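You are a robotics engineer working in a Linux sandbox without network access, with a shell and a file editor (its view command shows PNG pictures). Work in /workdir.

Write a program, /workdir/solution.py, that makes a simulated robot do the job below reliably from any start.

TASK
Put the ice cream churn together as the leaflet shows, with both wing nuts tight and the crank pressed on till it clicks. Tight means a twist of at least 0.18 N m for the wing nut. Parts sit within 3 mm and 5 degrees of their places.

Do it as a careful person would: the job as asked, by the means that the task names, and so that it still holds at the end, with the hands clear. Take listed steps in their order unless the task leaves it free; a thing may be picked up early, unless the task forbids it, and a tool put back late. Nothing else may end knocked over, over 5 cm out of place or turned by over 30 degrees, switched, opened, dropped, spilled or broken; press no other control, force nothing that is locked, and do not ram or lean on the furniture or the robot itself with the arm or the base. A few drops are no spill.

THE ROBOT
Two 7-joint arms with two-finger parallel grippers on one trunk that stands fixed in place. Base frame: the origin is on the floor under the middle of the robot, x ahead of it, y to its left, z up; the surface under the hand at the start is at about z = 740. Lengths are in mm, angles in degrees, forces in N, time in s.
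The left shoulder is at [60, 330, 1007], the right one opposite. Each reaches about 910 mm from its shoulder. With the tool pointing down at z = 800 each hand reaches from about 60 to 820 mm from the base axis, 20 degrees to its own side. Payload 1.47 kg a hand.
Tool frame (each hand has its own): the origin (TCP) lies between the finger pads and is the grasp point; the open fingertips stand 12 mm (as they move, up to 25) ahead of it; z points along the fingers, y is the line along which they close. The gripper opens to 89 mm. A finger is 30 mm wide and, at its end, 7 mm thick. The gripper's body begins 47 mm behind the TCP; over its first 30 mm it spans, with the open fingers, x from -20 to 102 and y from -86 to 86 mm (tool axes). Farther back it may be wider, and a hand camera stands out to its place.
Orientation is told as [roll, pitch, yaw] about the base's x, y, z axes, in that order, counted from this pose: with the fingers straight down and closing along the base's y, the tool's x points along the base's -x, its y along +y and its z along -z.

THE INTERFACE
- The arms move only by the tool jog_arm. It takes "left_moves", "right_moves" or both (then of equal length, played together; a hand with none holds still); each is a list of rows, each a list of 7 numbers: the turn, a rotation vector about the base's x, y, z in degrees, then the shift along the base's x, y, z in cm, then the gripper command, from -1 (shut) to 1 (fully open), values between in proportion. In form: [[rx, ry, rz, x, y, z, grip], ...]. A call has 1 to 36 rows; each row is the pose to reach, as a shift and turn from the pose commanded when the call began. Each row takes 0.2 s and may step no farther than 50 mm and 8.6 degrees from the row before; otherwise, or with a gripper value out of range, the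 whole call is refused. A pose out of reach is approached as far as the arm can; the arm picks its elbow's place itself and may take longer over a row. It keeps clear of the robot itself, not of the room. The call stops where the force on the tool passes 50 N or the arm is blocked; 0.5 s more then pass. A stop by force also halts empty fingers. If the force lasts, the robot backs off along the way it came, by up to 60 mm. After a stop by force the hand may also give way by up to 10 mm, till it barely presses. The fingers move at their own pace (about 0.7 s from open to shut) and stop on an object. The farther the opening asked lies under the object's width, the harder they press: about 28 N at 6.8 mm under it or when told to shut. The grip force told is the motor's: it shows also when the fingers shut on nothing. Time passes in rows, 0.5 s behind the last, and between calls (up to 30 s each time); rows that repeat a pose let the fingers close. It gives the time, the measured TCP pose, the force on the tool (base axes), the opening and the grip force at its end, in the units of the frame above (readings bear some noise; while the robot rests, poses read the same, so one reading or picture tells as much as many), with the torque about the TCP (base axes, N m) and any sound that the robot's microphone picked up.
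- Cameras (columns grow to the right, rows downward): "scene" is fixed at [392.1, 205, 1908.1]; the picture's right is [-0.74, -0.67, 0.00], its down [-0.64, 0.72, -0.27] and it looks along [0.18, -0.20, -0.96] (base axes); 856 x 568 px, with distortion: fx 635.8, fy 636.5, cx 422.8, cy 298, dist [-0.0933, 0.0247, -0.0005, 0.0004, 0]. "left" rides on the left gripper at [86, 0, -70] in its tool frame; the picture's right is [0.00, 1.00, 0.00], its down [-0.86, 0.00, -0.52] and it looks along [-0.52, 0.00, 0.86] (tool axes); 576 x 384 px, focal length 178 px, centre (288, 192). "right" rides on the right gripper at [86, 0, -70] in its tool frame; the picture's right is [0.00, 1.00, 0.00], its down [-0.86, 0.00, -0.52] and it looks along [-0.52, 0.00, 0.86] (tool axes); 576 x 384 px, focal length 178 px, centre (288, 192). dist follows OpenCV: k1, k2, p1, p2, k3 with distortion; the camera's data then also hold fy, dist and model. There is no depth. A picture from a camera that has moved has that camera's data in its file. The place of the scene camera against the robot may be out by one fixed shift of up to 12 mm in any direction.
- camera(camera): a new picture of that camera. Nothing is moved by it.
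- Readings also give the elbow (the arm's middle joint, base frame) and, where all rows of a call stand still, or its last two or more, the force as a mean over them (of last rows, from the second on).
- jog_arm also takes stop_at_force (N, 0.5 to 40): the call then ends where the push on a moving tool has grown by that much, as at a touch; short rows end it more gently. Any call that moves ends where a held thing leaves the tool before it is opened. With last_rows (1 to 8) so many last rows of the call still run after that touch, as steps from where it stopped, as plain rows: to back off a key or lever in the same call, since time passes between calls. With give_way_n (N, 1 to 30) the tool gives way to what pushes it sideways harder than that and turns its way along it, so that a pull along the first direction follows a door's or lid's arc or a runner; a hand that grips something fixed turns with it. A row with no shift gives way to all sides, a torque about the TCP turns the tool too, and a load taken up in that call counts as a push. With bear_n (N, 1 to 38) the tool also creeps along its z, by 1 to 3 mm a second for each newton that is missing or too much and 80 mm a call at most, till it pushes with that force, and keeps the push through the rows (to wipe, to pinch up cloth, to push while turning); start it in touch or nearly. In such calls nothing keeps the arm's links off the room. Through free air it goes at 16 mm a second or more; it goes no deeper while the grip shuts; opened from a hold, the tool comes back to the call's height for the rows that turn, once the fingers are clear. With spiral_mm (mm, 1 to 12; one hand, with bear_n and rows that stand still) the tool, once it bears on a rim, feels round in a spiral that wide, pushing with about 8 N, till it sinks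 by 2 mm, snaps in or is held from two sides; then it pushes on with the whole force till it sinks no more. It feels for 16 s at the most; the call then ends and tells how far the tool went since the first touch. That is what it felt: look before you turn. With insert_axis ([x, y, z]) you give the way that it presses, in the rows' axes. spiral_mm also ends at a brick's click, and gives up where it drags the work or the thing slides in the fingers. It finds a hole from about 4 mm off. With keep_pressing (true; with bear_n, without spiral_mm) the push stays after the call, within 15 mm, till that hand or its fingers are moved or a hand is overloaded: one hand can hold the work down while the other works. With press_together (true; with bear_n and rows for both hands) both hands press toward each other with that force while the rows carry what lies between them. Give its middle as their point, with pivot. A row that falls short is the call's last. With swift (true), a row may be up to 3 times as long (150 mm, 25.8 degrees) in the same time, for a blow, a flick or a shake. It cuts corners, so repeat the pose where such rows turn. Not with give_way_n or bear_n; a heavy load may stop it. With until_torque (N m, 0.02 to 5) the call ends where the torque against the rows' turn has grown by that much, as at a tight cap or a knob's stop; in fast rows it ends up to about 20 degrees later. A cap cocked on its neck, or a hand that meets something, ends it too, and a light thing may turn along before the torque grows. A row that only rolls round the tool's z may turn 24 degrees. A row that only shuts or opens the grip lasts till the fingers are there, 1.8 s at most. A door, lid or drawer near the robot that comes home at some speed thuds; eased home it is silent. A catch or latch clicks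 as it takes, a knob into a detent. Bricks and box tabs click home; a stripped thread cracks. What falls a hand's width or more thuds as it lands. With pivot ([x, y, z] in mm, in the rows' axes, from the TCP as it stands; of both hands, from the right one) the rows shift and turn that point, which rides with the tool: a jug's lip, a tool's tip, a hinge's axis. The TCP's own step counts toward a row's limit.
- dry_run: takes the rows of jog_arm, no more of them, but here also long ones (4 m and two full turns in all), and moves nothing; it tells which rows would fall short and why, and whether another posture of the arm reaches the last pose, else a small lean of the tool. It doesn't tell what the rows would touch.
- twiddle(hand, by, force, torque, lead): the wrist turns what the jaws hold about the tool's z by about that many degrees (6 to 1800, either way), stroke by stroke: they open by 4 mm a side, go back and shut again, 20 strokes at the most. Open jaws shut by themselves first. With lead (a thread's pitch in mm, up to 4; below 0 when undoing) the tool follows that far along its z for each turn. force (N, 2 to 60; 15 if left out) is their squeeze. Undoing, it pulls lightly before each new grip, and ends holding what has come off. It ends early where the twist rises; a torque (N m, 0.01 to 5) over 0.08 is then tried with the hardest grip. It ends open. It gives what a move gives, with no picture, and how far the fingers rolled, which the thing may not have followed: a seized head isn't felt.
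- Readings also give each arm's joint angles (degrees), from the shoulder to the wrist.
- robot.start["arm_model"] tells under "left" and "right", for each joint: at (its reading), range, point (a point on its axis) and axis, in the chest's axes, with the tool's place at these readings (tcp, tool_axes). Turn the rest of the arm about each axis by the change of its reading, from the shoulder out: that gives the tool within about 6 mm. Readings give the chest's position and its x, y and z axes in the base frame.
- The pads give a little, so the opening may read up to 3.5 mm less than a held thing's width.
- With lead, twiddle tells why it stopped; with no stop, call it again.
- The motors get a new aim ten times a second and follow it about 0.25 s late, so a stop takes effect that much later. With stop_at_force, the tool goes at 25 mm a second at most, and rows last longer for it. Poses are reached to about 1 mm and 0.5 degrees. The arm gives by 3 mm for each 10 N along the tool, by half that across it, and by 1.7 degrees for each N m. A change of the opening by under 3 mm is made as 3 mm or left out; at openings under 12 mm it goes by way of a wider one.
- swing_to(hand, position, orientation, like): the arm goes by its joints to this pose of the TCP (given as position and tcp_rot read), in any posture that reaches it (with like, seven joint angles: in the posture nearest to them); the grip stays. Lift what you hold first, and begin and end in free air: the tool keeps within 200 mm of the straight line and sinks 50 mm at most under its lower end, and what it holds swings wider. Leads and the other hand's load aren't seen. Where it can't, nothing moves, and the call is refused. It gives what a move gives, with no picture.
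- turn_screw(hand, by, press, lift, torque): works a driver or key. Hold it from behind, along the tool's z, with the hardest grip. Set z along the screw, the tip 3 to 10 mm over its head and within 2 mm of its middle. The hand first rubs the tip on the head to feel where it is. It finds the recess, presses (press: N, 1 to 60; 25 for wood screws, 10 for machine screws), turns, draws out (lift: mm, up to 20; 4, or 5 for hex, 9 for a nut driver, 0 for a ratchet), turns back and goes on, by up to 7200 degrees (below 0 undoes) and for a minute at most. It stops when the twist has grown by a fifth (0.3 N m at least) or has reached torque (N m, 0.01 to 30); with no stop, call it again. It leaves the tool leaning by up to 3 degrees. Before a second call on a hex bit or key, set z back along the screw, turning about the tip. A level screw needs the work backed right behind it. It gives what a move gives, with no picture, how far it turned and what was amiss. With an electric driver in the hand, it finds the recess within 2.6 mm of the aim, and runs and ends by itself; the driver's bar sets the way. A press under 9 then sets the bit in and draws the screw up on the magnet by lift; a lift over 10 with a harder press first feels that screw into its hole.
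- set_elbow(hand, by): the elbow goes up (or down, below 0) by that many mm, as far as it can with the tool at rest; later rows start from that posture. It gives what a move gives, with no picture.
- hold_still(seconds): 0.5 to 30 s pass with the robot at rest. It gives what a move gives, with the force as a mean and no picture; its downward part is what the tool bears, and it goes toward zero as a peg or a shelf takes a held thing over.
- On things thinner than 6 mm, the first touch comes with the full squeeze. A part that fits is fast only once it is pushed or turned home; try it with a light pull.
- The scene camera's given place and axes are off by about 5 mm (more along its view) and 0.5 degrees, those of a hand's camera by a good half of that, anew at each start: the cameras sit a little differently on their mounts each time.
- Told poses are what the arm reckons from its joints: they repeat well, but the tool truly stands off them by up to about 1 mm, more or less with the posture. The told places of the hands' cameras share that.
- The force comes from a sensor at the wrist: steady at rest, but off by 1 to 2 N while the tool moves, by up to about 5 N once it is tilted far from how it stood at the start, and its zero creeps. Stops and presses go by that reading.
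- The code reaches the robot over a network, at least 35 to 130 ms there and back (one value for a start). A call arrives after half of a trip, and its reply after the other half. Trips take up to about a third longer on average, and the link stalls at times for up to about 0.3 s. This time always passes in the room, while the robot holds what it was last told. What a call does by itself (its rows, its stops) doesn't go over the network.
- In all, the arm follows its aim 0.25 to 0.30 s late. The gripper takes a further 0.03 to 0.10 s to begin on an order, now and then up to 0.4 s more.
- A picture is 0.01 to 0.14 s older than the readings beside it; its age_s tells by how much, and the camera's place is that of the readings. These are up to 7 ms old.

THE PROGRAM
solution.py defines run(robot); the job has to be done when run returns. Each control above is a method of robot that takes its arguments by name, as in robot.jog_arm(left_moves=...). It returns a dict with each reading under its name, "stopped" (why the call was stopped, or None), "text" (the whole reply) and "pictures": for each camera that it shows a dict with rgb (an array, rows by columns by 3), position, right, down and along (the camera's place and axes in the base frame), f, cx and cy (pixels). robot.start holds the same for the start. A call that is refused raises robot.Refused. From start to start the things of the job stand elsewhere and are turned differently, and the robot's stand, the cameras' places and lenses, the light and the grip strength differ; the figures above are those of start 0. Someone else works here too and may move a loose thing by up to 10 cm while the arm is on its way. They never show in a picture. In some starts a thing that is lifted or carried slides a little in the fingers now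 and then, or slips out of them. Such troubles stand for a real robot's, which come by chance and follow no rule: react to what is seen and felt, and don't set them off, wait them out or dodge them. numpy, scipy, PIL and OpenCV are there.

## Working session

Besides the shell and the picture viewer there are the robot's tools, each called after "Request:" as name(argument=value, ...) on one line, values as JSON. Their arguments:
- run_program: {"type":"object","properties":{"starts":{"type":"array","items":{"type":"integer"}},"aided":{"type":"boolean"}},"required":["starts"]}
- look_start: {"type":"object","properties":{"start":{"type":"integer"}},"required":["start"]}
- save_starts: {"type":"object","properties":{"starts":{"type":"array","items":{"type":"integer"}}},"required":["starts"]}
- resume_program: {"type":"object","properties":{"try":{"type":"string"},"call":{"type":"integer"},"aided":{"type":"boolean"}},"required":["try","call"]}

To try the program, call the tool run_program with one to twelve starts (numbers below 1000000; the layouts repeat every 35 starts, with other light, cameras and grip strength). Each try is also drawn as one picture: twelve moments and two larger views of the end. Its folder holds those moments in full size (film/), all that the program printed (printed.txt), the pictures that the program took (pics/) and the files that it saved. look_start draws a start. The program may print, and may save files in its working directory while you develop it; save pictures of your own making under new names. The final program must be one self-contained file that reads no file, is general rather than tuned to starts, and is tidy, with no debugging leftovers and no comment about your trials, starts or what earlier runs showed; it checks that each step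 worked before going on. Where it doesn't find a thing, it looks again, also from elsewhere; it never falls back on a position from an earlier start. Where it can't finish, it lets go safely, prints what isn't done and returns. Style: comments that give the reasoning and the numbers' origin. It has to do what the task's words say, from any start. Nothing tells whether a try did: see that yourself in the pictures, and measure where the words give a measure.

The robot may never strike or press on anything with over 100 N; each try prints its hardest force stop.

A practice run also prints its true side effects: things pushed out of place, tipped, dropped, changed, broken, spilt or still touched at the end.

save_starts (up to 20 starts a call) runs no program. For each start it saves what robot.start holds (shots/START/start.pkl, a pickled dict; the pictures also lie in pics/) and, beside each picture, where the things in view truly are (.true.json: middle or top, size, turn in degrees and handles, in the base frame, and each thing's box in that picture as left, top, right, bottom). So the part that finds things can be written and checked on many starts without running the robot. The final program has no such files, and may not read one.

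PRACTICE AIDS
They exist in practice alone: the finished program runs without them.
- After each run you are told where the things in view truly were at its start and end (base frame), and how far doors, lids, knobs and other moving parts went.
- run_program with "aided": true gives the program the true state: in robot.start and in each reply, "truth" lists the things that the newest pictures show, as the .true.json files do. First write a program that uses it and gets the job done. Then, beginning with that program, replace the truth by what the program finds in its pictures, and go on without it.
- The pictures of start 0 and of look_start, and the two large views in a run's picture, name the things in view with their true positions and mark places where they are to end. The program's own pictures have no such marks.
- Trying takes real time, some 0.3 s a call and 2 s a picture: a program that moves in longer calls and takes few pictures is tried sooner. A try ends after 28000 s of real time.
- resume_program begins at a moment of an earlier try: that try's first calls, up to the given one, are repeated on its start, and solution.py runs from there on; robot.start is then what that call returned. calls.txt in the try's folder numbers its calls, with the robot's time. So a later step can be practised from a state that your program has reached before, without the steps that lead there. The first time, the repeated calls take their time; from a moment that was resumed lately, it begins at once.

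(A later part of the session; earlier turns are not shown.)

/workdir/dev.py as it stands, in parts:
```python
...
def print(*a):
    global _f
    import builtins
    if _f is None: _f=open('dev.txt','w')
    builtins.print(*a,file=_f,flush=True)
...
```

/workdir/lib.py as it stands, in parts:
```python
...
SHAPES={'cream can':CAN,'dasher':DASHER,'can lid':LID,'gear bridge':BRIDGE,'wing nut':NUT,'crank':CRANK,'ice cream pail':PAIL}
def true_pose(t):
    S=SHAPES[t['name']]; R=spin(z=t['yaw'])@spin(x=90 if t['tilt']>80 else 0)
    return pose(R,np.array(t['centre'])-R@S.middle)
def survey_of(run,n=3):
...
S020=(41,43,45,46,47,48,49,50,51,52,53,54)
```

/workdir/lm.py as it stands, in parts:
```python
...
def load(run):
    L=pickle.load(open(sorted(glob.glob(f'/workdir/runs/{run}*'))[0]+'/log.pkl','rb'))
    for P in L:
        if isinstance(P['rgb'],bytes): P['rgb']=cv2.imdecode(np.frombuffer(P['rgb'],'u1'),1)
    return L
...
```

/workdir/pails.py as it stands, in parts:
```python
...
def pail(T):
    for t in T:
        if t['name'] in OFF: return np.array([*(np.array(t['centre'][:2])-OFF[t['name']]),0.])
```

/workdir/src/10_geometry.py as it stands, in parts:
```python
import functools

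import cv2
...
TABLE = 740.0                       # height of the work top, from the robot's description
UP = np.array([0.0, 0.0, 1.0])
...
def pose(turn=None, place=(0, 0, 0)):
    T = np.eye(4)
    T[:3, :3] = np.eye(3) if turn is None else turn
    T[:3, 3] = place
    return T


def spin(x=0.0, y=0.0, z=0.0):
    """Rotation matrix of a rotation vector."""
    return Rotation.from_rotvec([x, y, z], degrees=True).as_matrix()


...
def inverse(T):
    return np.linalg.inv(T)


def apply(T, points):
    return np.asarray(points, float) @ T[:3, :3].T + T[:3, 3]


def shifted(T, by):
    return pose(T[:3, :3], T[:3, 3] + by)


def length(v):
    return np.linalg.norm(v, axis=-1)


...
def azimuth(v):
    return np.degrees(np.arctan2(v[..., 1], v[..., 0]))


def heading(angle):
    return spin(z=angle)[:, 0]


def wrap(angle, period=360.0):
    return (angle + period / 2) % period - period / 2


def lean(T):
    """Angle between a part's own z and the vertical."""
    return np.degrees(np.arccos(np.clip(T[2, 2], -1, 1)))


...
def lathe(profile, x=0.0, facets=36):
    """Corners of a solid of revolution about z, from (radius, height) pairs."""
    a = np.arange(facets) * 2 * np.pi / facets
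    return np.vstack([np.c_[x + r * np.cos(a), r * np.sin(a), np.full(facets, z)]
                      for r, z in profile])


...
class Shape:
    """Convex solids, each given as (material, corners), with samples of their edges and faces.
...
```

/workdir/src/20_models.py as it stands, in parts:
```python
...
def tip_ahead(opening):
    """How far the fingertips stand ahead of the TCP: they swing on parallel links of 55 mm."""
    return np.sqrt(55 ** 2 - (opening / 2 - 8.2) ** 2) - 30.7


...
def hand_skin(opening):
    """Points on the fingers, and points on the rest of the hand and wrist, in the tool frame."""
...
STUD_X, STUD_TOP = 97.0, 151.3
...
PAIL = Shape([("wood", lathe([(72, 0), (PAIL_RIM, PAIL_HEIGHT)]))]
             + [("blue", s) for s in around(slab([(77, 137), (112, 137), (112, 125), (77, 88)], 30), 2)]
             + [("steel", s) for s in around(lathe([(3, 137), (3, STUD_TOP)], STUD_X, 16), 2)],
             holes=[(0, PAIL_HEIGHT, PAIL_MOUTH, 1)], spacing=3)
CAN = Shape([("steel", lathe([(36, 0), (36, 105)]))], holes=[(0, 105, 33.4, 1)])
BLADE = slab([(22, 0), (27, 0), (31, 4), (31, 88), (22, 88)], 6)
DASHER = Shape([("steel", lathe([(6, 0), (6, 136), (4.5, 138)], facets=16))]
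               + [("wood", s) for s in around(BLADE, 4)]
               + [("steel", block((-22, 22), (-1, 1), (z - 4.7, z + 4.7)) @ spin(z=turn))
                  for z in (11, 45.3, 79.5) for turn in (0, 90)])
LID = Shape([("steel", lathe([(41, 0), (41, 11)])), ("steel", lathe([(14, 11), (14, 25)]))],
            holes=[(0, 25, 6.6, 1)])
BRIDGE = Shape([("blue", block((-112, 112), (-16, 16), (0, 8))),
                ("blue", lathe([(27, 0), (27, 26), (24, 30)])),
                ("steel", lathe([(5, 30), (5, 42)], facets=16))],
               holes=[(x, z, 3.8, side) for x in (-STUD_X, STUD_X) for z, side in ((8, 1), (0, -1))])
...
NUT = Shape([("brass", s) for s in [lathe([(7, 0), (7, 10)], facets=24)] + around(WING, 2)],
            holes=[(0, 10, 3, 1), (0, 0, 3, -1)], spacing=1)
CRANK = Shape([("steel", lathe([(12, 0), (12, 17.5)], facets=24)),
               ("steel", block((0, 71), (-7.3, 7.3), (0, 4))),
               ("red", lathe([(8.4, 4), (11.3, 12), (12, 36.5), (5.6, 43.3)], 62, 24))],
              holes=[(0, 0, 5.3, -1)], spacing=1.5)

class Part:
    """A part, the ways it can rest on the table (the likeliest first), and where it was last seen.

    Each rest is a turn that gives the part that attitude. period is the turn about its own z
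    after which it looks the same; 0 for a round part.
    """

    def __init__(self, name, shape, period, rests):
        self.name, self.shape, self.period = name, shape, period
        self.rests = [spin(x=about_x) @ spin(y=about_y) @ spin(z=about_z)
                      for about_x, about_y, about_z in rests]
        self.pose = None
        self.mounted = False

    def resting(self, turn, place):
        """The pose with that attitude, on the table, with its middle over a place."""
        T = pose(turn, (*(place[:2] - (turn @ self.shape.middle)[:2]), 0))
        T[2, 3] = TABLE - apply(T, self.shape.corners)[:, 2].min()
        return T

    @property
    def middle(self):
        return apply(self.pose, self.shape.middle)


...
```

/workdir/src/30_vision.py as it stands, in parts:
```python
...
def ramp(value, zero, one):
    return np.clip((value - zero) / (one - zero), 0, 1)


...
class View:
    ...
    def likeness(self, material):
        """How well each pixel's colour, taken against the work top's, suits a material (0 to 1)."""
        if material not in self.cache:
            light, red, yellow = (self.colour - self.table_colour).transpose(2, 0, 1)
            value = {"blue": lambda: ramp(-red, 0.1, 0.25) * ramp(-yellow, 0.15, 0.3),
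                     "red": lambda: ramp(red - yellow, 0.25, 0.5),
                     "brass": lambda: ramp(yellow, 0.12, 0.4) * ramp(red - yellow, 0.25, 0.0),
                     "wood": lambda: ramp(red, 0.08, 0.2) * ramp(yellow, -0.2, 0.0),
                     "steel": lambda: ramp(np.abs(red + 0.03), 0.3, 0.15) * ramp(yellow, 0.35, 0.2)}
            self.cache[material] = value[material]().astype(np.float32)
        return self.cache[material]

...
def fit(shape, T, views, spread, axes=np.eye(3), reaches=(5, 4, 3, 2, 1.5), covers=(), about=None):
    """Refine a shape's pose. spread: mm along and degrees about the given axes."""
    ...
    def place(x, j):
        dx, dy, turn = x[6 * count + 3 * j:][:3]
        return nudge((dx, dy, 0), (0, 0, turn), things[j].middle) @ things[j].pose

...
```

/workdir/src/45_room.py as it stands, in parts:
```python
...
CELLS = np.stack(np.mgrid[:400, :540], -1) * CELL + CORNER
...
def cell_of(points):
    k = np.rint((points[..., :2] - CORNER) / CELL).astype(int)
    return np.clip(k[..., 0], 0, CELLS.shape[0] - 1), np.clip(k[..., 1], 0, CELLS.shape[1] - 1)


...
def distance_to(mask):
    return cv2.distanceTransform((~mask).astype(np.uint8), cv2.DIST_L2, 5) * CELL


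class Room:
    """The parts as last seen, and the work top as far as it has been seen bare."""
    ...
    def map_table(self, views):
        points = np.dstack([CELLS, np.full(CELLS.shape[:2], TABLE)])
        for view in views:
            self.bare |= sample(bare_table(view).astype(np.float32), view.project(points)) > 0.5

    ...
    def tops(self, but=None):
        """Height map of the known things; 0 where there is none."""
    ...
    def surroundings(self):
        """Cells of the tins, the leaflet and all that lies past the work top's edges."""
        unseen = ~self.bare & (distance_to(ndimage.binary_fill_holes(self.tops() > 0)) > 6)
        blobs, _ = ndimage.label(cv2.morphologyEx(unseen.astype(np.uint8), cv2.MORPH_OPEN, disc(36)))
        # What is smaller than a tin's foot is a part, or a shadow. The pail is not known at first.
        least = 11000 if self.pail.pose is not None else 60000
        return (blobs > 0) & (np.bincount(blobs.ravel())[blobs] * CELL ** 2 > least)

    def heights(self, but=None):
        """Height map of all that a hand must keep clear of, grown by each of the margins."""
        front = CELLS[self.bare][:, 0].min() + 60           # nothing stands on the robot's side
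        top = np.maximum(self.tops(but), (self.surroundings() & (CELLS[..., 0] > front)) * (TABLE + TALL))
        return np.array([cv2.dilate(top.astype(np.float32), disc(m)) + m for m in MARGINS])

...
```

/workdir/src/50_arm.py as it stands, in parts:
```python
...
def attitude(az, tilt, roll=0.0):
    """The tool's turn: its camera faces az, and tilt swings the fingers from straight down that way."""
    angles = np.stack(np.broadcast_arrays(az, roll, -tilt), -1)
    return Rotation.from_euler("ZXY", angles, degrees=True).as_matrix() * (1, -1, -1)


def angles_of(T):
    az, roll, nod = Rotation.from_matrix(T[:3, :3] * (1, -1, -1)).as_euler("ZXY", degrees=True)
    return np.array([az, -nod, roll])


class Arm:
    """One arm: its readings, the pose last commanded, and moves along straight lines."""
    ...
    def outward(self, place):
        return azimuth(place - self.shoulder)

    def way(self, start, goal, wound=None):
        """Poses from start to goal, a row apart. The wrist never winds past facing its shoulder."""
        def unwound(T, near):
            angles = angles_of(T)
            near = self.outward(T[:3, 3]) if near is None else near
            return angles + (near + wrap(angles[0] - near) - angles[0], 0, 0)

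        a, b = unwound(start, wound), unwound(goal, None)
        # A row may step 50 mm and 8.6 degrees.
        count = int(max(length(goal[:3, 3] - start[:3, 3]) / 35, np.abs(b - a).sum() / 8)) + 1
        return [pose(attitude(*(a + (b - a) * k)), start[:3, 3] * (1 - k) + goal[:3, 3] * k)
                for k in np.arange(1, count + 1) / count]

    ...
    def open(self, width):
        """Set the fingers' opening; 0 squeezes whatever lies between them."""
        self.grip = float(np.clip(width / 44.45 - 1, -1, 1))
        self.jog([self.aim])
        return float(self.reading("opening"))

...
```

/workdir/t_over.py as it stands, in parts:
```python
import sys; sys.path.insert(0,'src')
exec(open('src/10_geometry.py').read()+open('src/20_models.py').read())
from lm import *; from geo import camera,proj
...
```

```bash
cd /workdir
python3 - <<'E'
s=open('src/20_models.py').read()
s=s.replace('''CAN = Shape([("steel", lathe([(36, 0), (36, 105)]))], holes=[(0, 105, 33.4, 1)])''',
'''CAN = Shape([("steel", lathe([(36, 0), (36, 105)])), ("hollow", lathe([(33.4, 104), (33.4, 105.1)]))])''')
a=s.index('class Part:')
s=s[:a]+'''# Where a part can be pinched: the point midway between the pads, the width there, the part's axis
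# that the fingers close along (None: any across its z), and how much less it is liked.
Pinch = collections.namedtuple("Pinch", "centre width axis cost", defaults=(None, 0.0))


class Part:
    """A part, where it belongs, and where it was last seen.

    period: the turn about its own z after which it looks the same; 0 for a round part.
    rests: the attitudes it can take on the table, the likeliest first, as turns about x, y and z.
    seat: its place in the pail's frame.  entry: how far above that it first meets a close fit.
    """

    def __init__(self, name, shape, period, rests, pinches, seat=(0, 0, 0), entry=0):
        self.name, self.shape, self.period, self.pinches = name, shape, period, pinches
        self.rests = [spin(x=x) @ spin(y=y) @ spin(z=z) for x, y, z in rests]
        self.seat, self.entry = pose(place=seat), entry
        self.pose = None
        self.mounted = False

    def resting(self, turn, place):
        """The pose with that attitude, on the table, with its middle over a place."""
        T = pose(turn, (*(place[:2] - (turn @ self.shape.middle)[:2]), 0))
        T[2, 3] = TABLE - apply(T, self.shape.corners)[:, 2].min()
        return T

    @property
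    def middle(self):
        return apply(self.pose, self.shape.middle)


def make_parts():
    """The pail, then the parts in the leaflet's order. The slanted rests follow from the outlines."""
    upright, on_side, upside_down = (0, 0, 0), (90, 0, 0), (180, 0, 0)
    nuts = [Part(f"{side} wing nut", NUT, 180,
                 [on_side, (90, 0, 17), (90, 0, -17), (113, 0, 0), upright, upside_down],
                 [Pinch((0, 0, 15), 34, 0), Pinch((0, 0, 11), 22, 2, 2)], (x, 0, STUD_TOP), 0)
            for side, x in (("right", STUD_X), ("left", -STUD_X))]
    return [Part("pail", PAIL, 180, [upright], [Pinch((0, y, 116), 9, 1) for y in (-76, 76)]),
            Part("can", CAN, 0, [upright, on_side, upside_down],
                 [Pinch((0, 0, z), 72, None, cost) for z, cost in ((94, 0), (75, 0.2), (52, 0.4), (20, 0.4))],
                 (0, 0, 12), 16),
            Part("dasher", DASHER, 90, [upright, (90, 0, 45)], [Pinch((0, 0, 120), 12)], (0, 0, 15), 102),
            Part("lid", LID, 0, [upright, upside_down, on_side],
                 [Pinch((0, 0, 19), 28), Pinch((0, 0, 5.5), 82, None, 3)], (0, 0, 109), 40),
            Part("bridge", BRIDGE, 180, [upright, (90, 0, 5.6), (90, 0, -5.6), (148, -16, 0), (148, 16, 0)],
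                 [Pinch((0, 0, 19), 54, 0), Pinch((0, 0, 19), 54, None, 1.5)], (0, 0, 137), 16),
            *nuts,
            Part("crank", CRANK, 360, [on_side, upright, (-90, 0, 0), (180, 23, 0)],
                 [Pinch((0, 0, 11), 24), Pinch((62, 0, 25), 24, None, 3)], (0, 0, 167), 12)]
'''
open('src/20_models.py','w').write(s)
s=open('src/10_geometry.py').read()
s=s.replace("import functools\n","import collections\nimport functools\n")
open('src/10_geometry.py','w').write(s)
s=open('src/30_vision.py').read()
s=s.replace('''                     "steel": lambda''','''                     "hollow": lambda: ramp(light, -0.25, -0.7),
                     "steel": lambda''')
open('src/30_vision.py','w').write(s)
s=open('src/50_arm.py').read()
s=s.replace('''    def way(self''','''    def strain(self, turns, places):
        """How awkward tool poses are: 0 if they are easy, infinite if they are out of reach.

        The arm's model puts the wrist's bend 247 mm behind the TCP and 76 mm beside the tool's
        axis, and at most 648 mm from the shoulder.
        """
        along = turns[..., 2]
        wrist = places - 247 * along
        back = self.shoulder - wrist
        behind = (back * along).sum(-1)
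        span = np.hypot(behind, length(back - behind[..., None] * along) - 76)
        wound = np.abs(wrap(azimuth(turns[..., 1]) + 90 - self.outward(places)))
        steep = along[..., 2] < -0.8
        possible = ((span > 190) & (span < 643) & (wound < np.where(steep, 155, 100))
                    & (wrist[..., 0] > 170))                                    # the trunk is there
        return np.where(possible, (wound / 100) ** 2 + ramp(span, 600, 643) + ramp(span, 260, 190), np.inf)

    def way(self''',1)
open('src/50_arm.py','w').write(s)
E
cat > src/60_plan.py <<'E'


# ---------------------------------------------------------------- planning a pick and a put

# The fingers always close along a level line. A part is turned up by tilting the hand about that
# line between pick and put. pick and put are poses of the tool, target is the part's pose after it.
Move = collections.namedtuple("Move", "cost arm pinch pick put target mounts")


def opening_for(pinch):
    return min(pinch.width + 16, 89)


def crowding(heights, opening, turns, places):
    """For tool poses: 0 with the widest margin round the hand, more with less, infinite with none."""
    fingers, rest = (np.einsum("nij,kj->nki", turns, skin) + places[:, None] for skin in hand_skin(opening))
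    points = np.concatenate([fingers, rest], axis=1)
    kept = (heights[(slice(None), *cell_of(points))] < points[..., 2]).all(-1).sum(0)
    kept[rest[..., 2].min(1) < TABLE + 5] = 0
    return np.array([np.inf, 2.0, 1.0, 0.3, 0.0])[kept]


def comes_round(part, T, pinch, tool):
    """Whether the open hand can come straight down to the tool pose, and close, without touching the part."""
    fingers, rest = hand_skin(opening_for(pinch))
    closing = fingers + (0, 0, tip_ahead(pinch.width) - tip_ahead(opening_for(pinch)))
    points = apply(tool, np.vstack([fingers, closing, rest]))
    points = apply(inverse(T), np.vstack([points + lift * UP for lift in (0, 15, 40)]))
    points = points[length(points - part.shape.middle) < part.shape.radius + 2]
    return len(points) == 0 or part.shape.depth(points).max() < -1.2


def picks(part, T, pinch, arm):
    """Ways to take a pinch, as rows of cost, azimuth, tilt and the TCP's place."""
    if pinch.axis is not None:
        across = T[:3, pinch.axis]
    else:
        across = np.cross(UP, T[:3, 2]) if 12 < lean(T) < 168 else None
    if across is None:
        azimuths = arm.outward(T[:3, 3]) + np.arange(-180, 180, 15)
    else:
        azimuths = azimuth(across) + np.array([-90, 90] if abs(across[2]) < 0.45 else [])
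    # The pinch lies depth behind the fingertips, and beside the pads' middle.
    az, tilt, beside, depth = (a.ravel() for a in np.meshgrid(
        azimuths, np.arange(-35, 66, 5), (0, 3, -3, 7, -7, 10, -10), (13, 9, 6, 4)))
    centre, lower = apply(T, pinch.centre), np.sin(np.radians(tilt))
    to_table = (centre[2] - TABLE - 0.6 - 14.8 * np.abs(lower) - beside * lower) / np.cos(np.radians(tilt))
    keep = (to_table > 2) & ((depth <= to_table) | (depth == 13))
    az, tilt, beside, depth = az[keep], tilt[keep], beside[keep], np.minimum(depth, to_table)[keep]
    if not keep.any():
        return np.zeros((0, 6))
    turns = attitude(az, tilt)
    contact = np.c_[beside, np.zeros(len(az)), tip_ahead(pinch.width) - depth]
    places = centre - np.einsum("nij,nj->ni", turns, contact)
    # The camera looks best at a slight tilt; a shallow pinch is a weak one.
    cost = (pinch.cost + np.abs(tilt - 10) / 60 + (beside / 12) ** 2 + 8 / depth
            + np.maximum(arm.strain(turns, places), arm.strain(turns, places + 50 * UP)))
    return np.c_[cost, az, tilt, places][np.isfinite(cost)]


class Planner:
    """Finds the next pick and put that brings a part nearer to its seat."""

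    def __init__(self, room, arms, part):
        self.part, self.arms = part, arms
        self.seat = room.pail.pose @ part.seat
        self.heights = room.heights(but=part)
        self.spots = room.free_spots(part)
        # Above the seat the part must be able to clear all of the churn.
        self.rise = max(room.churn_top() + 20 - self.seat[2, 3], part.entry + 10)

    def next_move(self, T):
        """Mount the part; else turn it up; else lay it where one of these can be done."""
        move = self.progress(T)
        if move:
            return move
        for spot in self.spots:
            # It is easiest to take with its top pointing away from the robot.
            for yaw in (0, 45, -45, 90, -90):
                turn = spin(z=yaw - azimuth(T[:3, 2 if 12 < lean(T) < 168 else 0])) @ T[:3, :3]
                target = self.part.resting(turn, spot)
                move = self.progress(target) and self.best(T, None, [target])
                if move:
                    return move
        return None

    def progress(self, T):
        move = self.best(T, 0, None)
        if not move and lean(T) > 20:
            move = self.best(T, 0, self.spots)
        if not move and lean(T) > 100:
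            move = self.best(T, 90, self.spots)
        return move

    def best(self, T, slant, places):
        """The cheapest move that leaves the part's axis at that slant (None: as it is).

        places: None for its seat, spots on the table, or with no slant given the very poses.
        """
        options = [(*row, arm, pinch) for arm in self.arms for pinch in self.part.pinches
                   if slant is None or (pinch.axis != 2 and (places is not None or pinch.cost < 2))
                   for row in picks(self.part, T, pinch, arm).tolist()]
        best = None
        for cost, az, tilt, x, y, z, arm, pinch in sorted(options, key=lambda option: option[0]):
            if best and cost >= best.cost:
                break
            now = np.degrees(np.arctan2(T[:3, 2] @ heading(az), T[2, 2]))
            new_tilt = tilt if slant is None else tilt + now - np.copysign(slant, now)
            # Only a nut, which sits high and at the churn's side, is put on with the hand near level.
            if not -36 < new_tilt < (72 if places is not None else 86 if self.part.shape is NUT else 36):
                continue
            pick = pose(attitude(az, tilt), (x, y, z))
            cost += crowding(self.heights, opening_for(pinch), pick[None, :3, :3], pick[None, :3, 3])[0]
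            if cost < (best.cost if best else np.inf) and comes_round(self.part, T, pinch, pick):
                hold = inverse(pick) @ T
                level = attitude(az, new_tilt) @ hold[:3, :3]
                targets = np.array(places) if slant is None else self.targets(level, places)
                more, k = self.best_put(arm, pinch, targets @ inverse(hold), self.rise if places is None else 50)
                if cost + more < (best.cost if best else np.inf):
                    best = Move(cost + more, arm, pinch, pick, targets[k] @ inverse(hold), targets[k],
                                places is None)
        return best

    def targets(self, turn, spots):
        """Poses of the part in that attitude, at all the headings that will do."""
        if spots is not None:
            here = [self.part.resting(spin(z=yaw) @ turn, np.zeros(2)) for yaw in range(0, 360, 20)]
            return np.array([shifted(T, (*spot, 0)) for spot in spots for T in here])
        period = self.part.period if self.part.period and self.part.shape is not NUT else 15
        first = azimuth(self.seat[:3, 0]) - azimuth(turn[:, 0])
        return np.array([pose(spin(z=first + yaw) @ turn, self.seat[:3, 3]) for yaw in range(0, 360, period)])

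    def best_put(self, arm, pinch, tools, rise):
        turns, places = tools[:, :3, :3], tools[:, :3, 3]
        cost = np.maximum(arm.strain(turns, places), arm.strain(turns, places + rise * UP))
        # The fingertips may come as near to the table as the part lets them, but not below it.
        tips = np.einsum("nj,kj->nk", turns[:, 2], hand_skin(pinch.width)[0]) + places[:, 2:]
        cost[tips.min(1) < TABLE + 0.3] = np.inf
        k = np.argsort(cost)[:40]
        k = k[np.isfinite(cost[k])]
        if not len(k):
            return np.inf, 0
        cost = cost[k] + crowding(self.heights, opening_for(pinch), turns[k], places[k])
        return cost.min(), k[cost.argmin()]
E
cat >> src/45_room.py <<'E'

    def churn_top(self):
        return max(apply(p.pose, p.shape.corners)[:, 2].max() for p in self.things
                   if p.mounted or p is self.pail)

    def free_spots(self, part):
        """A few places with room round them to set a part down, the best first."""
        taken = self.surroundings() | ndimage.binary_fill_holes(self.tops(part) > 0)
        room = distance_to(taken) - np.ptp(part.shape.corners, axis=0).max() / 2
        # Near the middle both hands reach it.
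        worth = np.minimum(room, 80) - 0.12 * length(CELLS - (520, 0))
        worth[(room < 20) | (CELLS[..., 0] < 380) | (CELLS[..., 0] > 760)] = -np.inf
        spots = []
        while len(spots) < 8 and np.isfinite(worth.max()):
            spots.append(CELLS[np.unravel_index(worth.argmax(), worth.shape)])
            worth[length(CELLS - spots[-1]) < 90] = -np.inf
        return spots
E
cat > t8.py <<'E'
from lib import *
import time,pickle,sys
from multiprocessing import Pool
class R: start=pickle.load(open('shots/0/start.pkl','rb'))
def desc(m):
    if not m: return 'NONE'
    a,b=angles_of(m.pick),angles_of(m.put); c=apply(inverse(m.pick),apply(m.target@inverse(m.target),[0,0,0]))
    h=apply(inverse(m.put)@m.target,m.pinch.centre)
    return '%s %s c%.1f az%.0f t%.0f>az%.0f t%.0f px%.0f d%.1f w%d%s'%(m.arm.side[0],'M' if m.mounts else 'lean%.0f@%.0f,%.0f'%(lean(m.target),*m.target[:2,3]),m.cost,a[0],a[1],b[0],b[1],h[0],tip_ahead(m.pinch.width)-h[2],m.pinch.width,'')
def setup(s):
    L,V,T=survey_of(f'020_start{s}'); room=Room(); room.map_table(V[:6]); used=[]
    T.sort(key=lambda t:t['centre'][1])
    for p in room.things:
        for t in T:
            if SHAPES.get(t['name']) is p.shape and t not in used and p.pose is None: p.pose=true_pose(t); used.append(t)
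    return room,[Arm(R,s) for s in('left','right')]
def one(s):
    cv2.setNumThreads(1)
    room,arms=setup(s); out=[]
    for p in room.parts:
        if p.pose is None: continue
        for k in range(4):
            t0=time.time(); m=Planner(room,arms,p).next_move(p.pose); out.append(f'{p.name[:6]} {time.time()-t0:.0f}s {desc(m)}')
            if not m: break
            p.pose=m.target
            if m.mounts: break
        p.mounted=True; p.pose=room.pail.pose@p.seat
    return f'{s}: '+'\n    '.join(out)
if __name__=='__main__':
    print([len(x) for x in hand_skin(50)])
    for r in Pool(2).imap(one,S020[:4]): print(r)
E
export OMP_NUM_THREADS=1 OPENBLAS_NUM_THREADS=1; time python3 t8.py
```

```text
[592, 390]
41: can 2s l M c1.7 az-36 t5>az-39 t5 px0 d9.0 w72
    dasher 3s l M c1.8 az-6 t-0>az-21 t-0 px0 d6.0 w12
    lid 5s l M c3.1 az-6 t-0>az-19 t-0 px0 d6.0 w28
    bridge 1s l M c1.8 az-33 t15>az-0 t15 px0 d6.0 w54
    right  0s r M c6.8 az-80 t-15>az90 t75 px7 d4.5 w34
    left w 0s r M c2.8 az57 t-5>az15 t85 px-7 d4.5 w34
    crank 1s r lean90@431,-61 c3.2 az38 t15>az-45 t15 px-10 d10.5 w24
    crank 0s l lean0@359,-100 c6.0 az-45 t-25>az-45 t65 px3 d7.1 w24
    crank 7s l M c3.9 az35 t-0>az-100 t-0 px0 d6.0 w24
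43: can 4s r M c1.3 az49 t10>az36 t10 px-3 d9.0 w72
    dasher 4s r M c1.9 az34 t10>az30 t10 px-0 d9.0 w12
    lid 5s r M c2.5 az38 t-0>az11 t-0 px0 d6.0 w28
    bridge 0s r M c1.8 az6 t15>az0 t15 px-0 d6.0 w54
    right  0s l lean90@517,9 c3.0 az-42 t25>az-0 t25 px-10 d4.8 w34
    right  0s r M c2.8 az-0 t-5>az15 t85 px-7 d4.5 w34
    left w 0s l M c3.4 az-134 t-5>az-30 t85 px-7 d4.5 w34
    crank 0s r lean0@494,60 c4.8 az28 t-25>az48 t65 px3 d7.1 w24
    crank 7s r M c3.7 az-33 t-0>az99 t0 px-0 d6.0 w24
45: can 4s l M c1.4 az-29 t5>az-36 t5 px-3 d9.0 w72
    dasher 3s l M c1.8 az10 t-0>az-27 t-0 px-0 d6.0 w12
    lid 2s l M c2.7 az41 t-0>az-15 t-0 px0 d6.0 w28
    bridge 0s r M c1.9 az-7 t15>az0 t15 px-0 d6.0 w54
    right  0s r M c6.1 az-102 t-25>az90 t65 px10 d4.8 w34
    left w 0s r M c4.1 az157 t-5>az15 t85 px-7 d4.5 w34
    crank 0s l lean0@507,-146 c5.5 az-142 t-25>az-42 t65 px3 d7.1 w24
    crank 7s l M c3.8 az28 t-0>az-110 t-0 px-0 d6.0 w24
46: can 5s r M c1.3 az48 t10>az45 t10 px-3 d9.0 w72
    dasher 2s l M c2.5 az-3 t25>az-60 t25 px-7 d9.0 w12
    lid 5s l M c3.1 az-14 t10>az-36 t10 px-3 d4.0 w28
    bridge 0s r M c1.5 az18 t-0>az0 t-0 px0 d9.0 w54
    right  0s r M c3.5 az15 t-5>az75 t85 px3 d5.4 w34
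    left w 0s l M c3.9 az-168 t-5>az-30 t85 px-7 d4.5 w34
    crank 11s NONE
real	0m45.969s
user	1m20.802s
sys	0m0.746s
```

```bash
cd /workdir; ls; ls src; wc -l src/*
```

```text
__pycache__
ba.py
build.sh
dev.py
devtail.py
exp_four.py
geo.py
layouts.txt
lib.py
lm.py
mont.py
pails.py
pics
runs
shots
solution.py
src
start0
t1.py
t2.py
t3.py
t4.py
t5.py
t6.py
t7.py
t8.py
t_over.py
v
x_survey.py
10_geometry.py
20_models.py
30_vision.py
40_search.py
45_room.py
50_arm.py
60_plan.py
  185 src/10_geometry.py
  133 src/20_models.py
  244 src/30_vision.py
  121 src/40_search.py
  111 src/45_room.py
  121 src/50_arm.py
  144 src/60_plan.py
 1059 total
```

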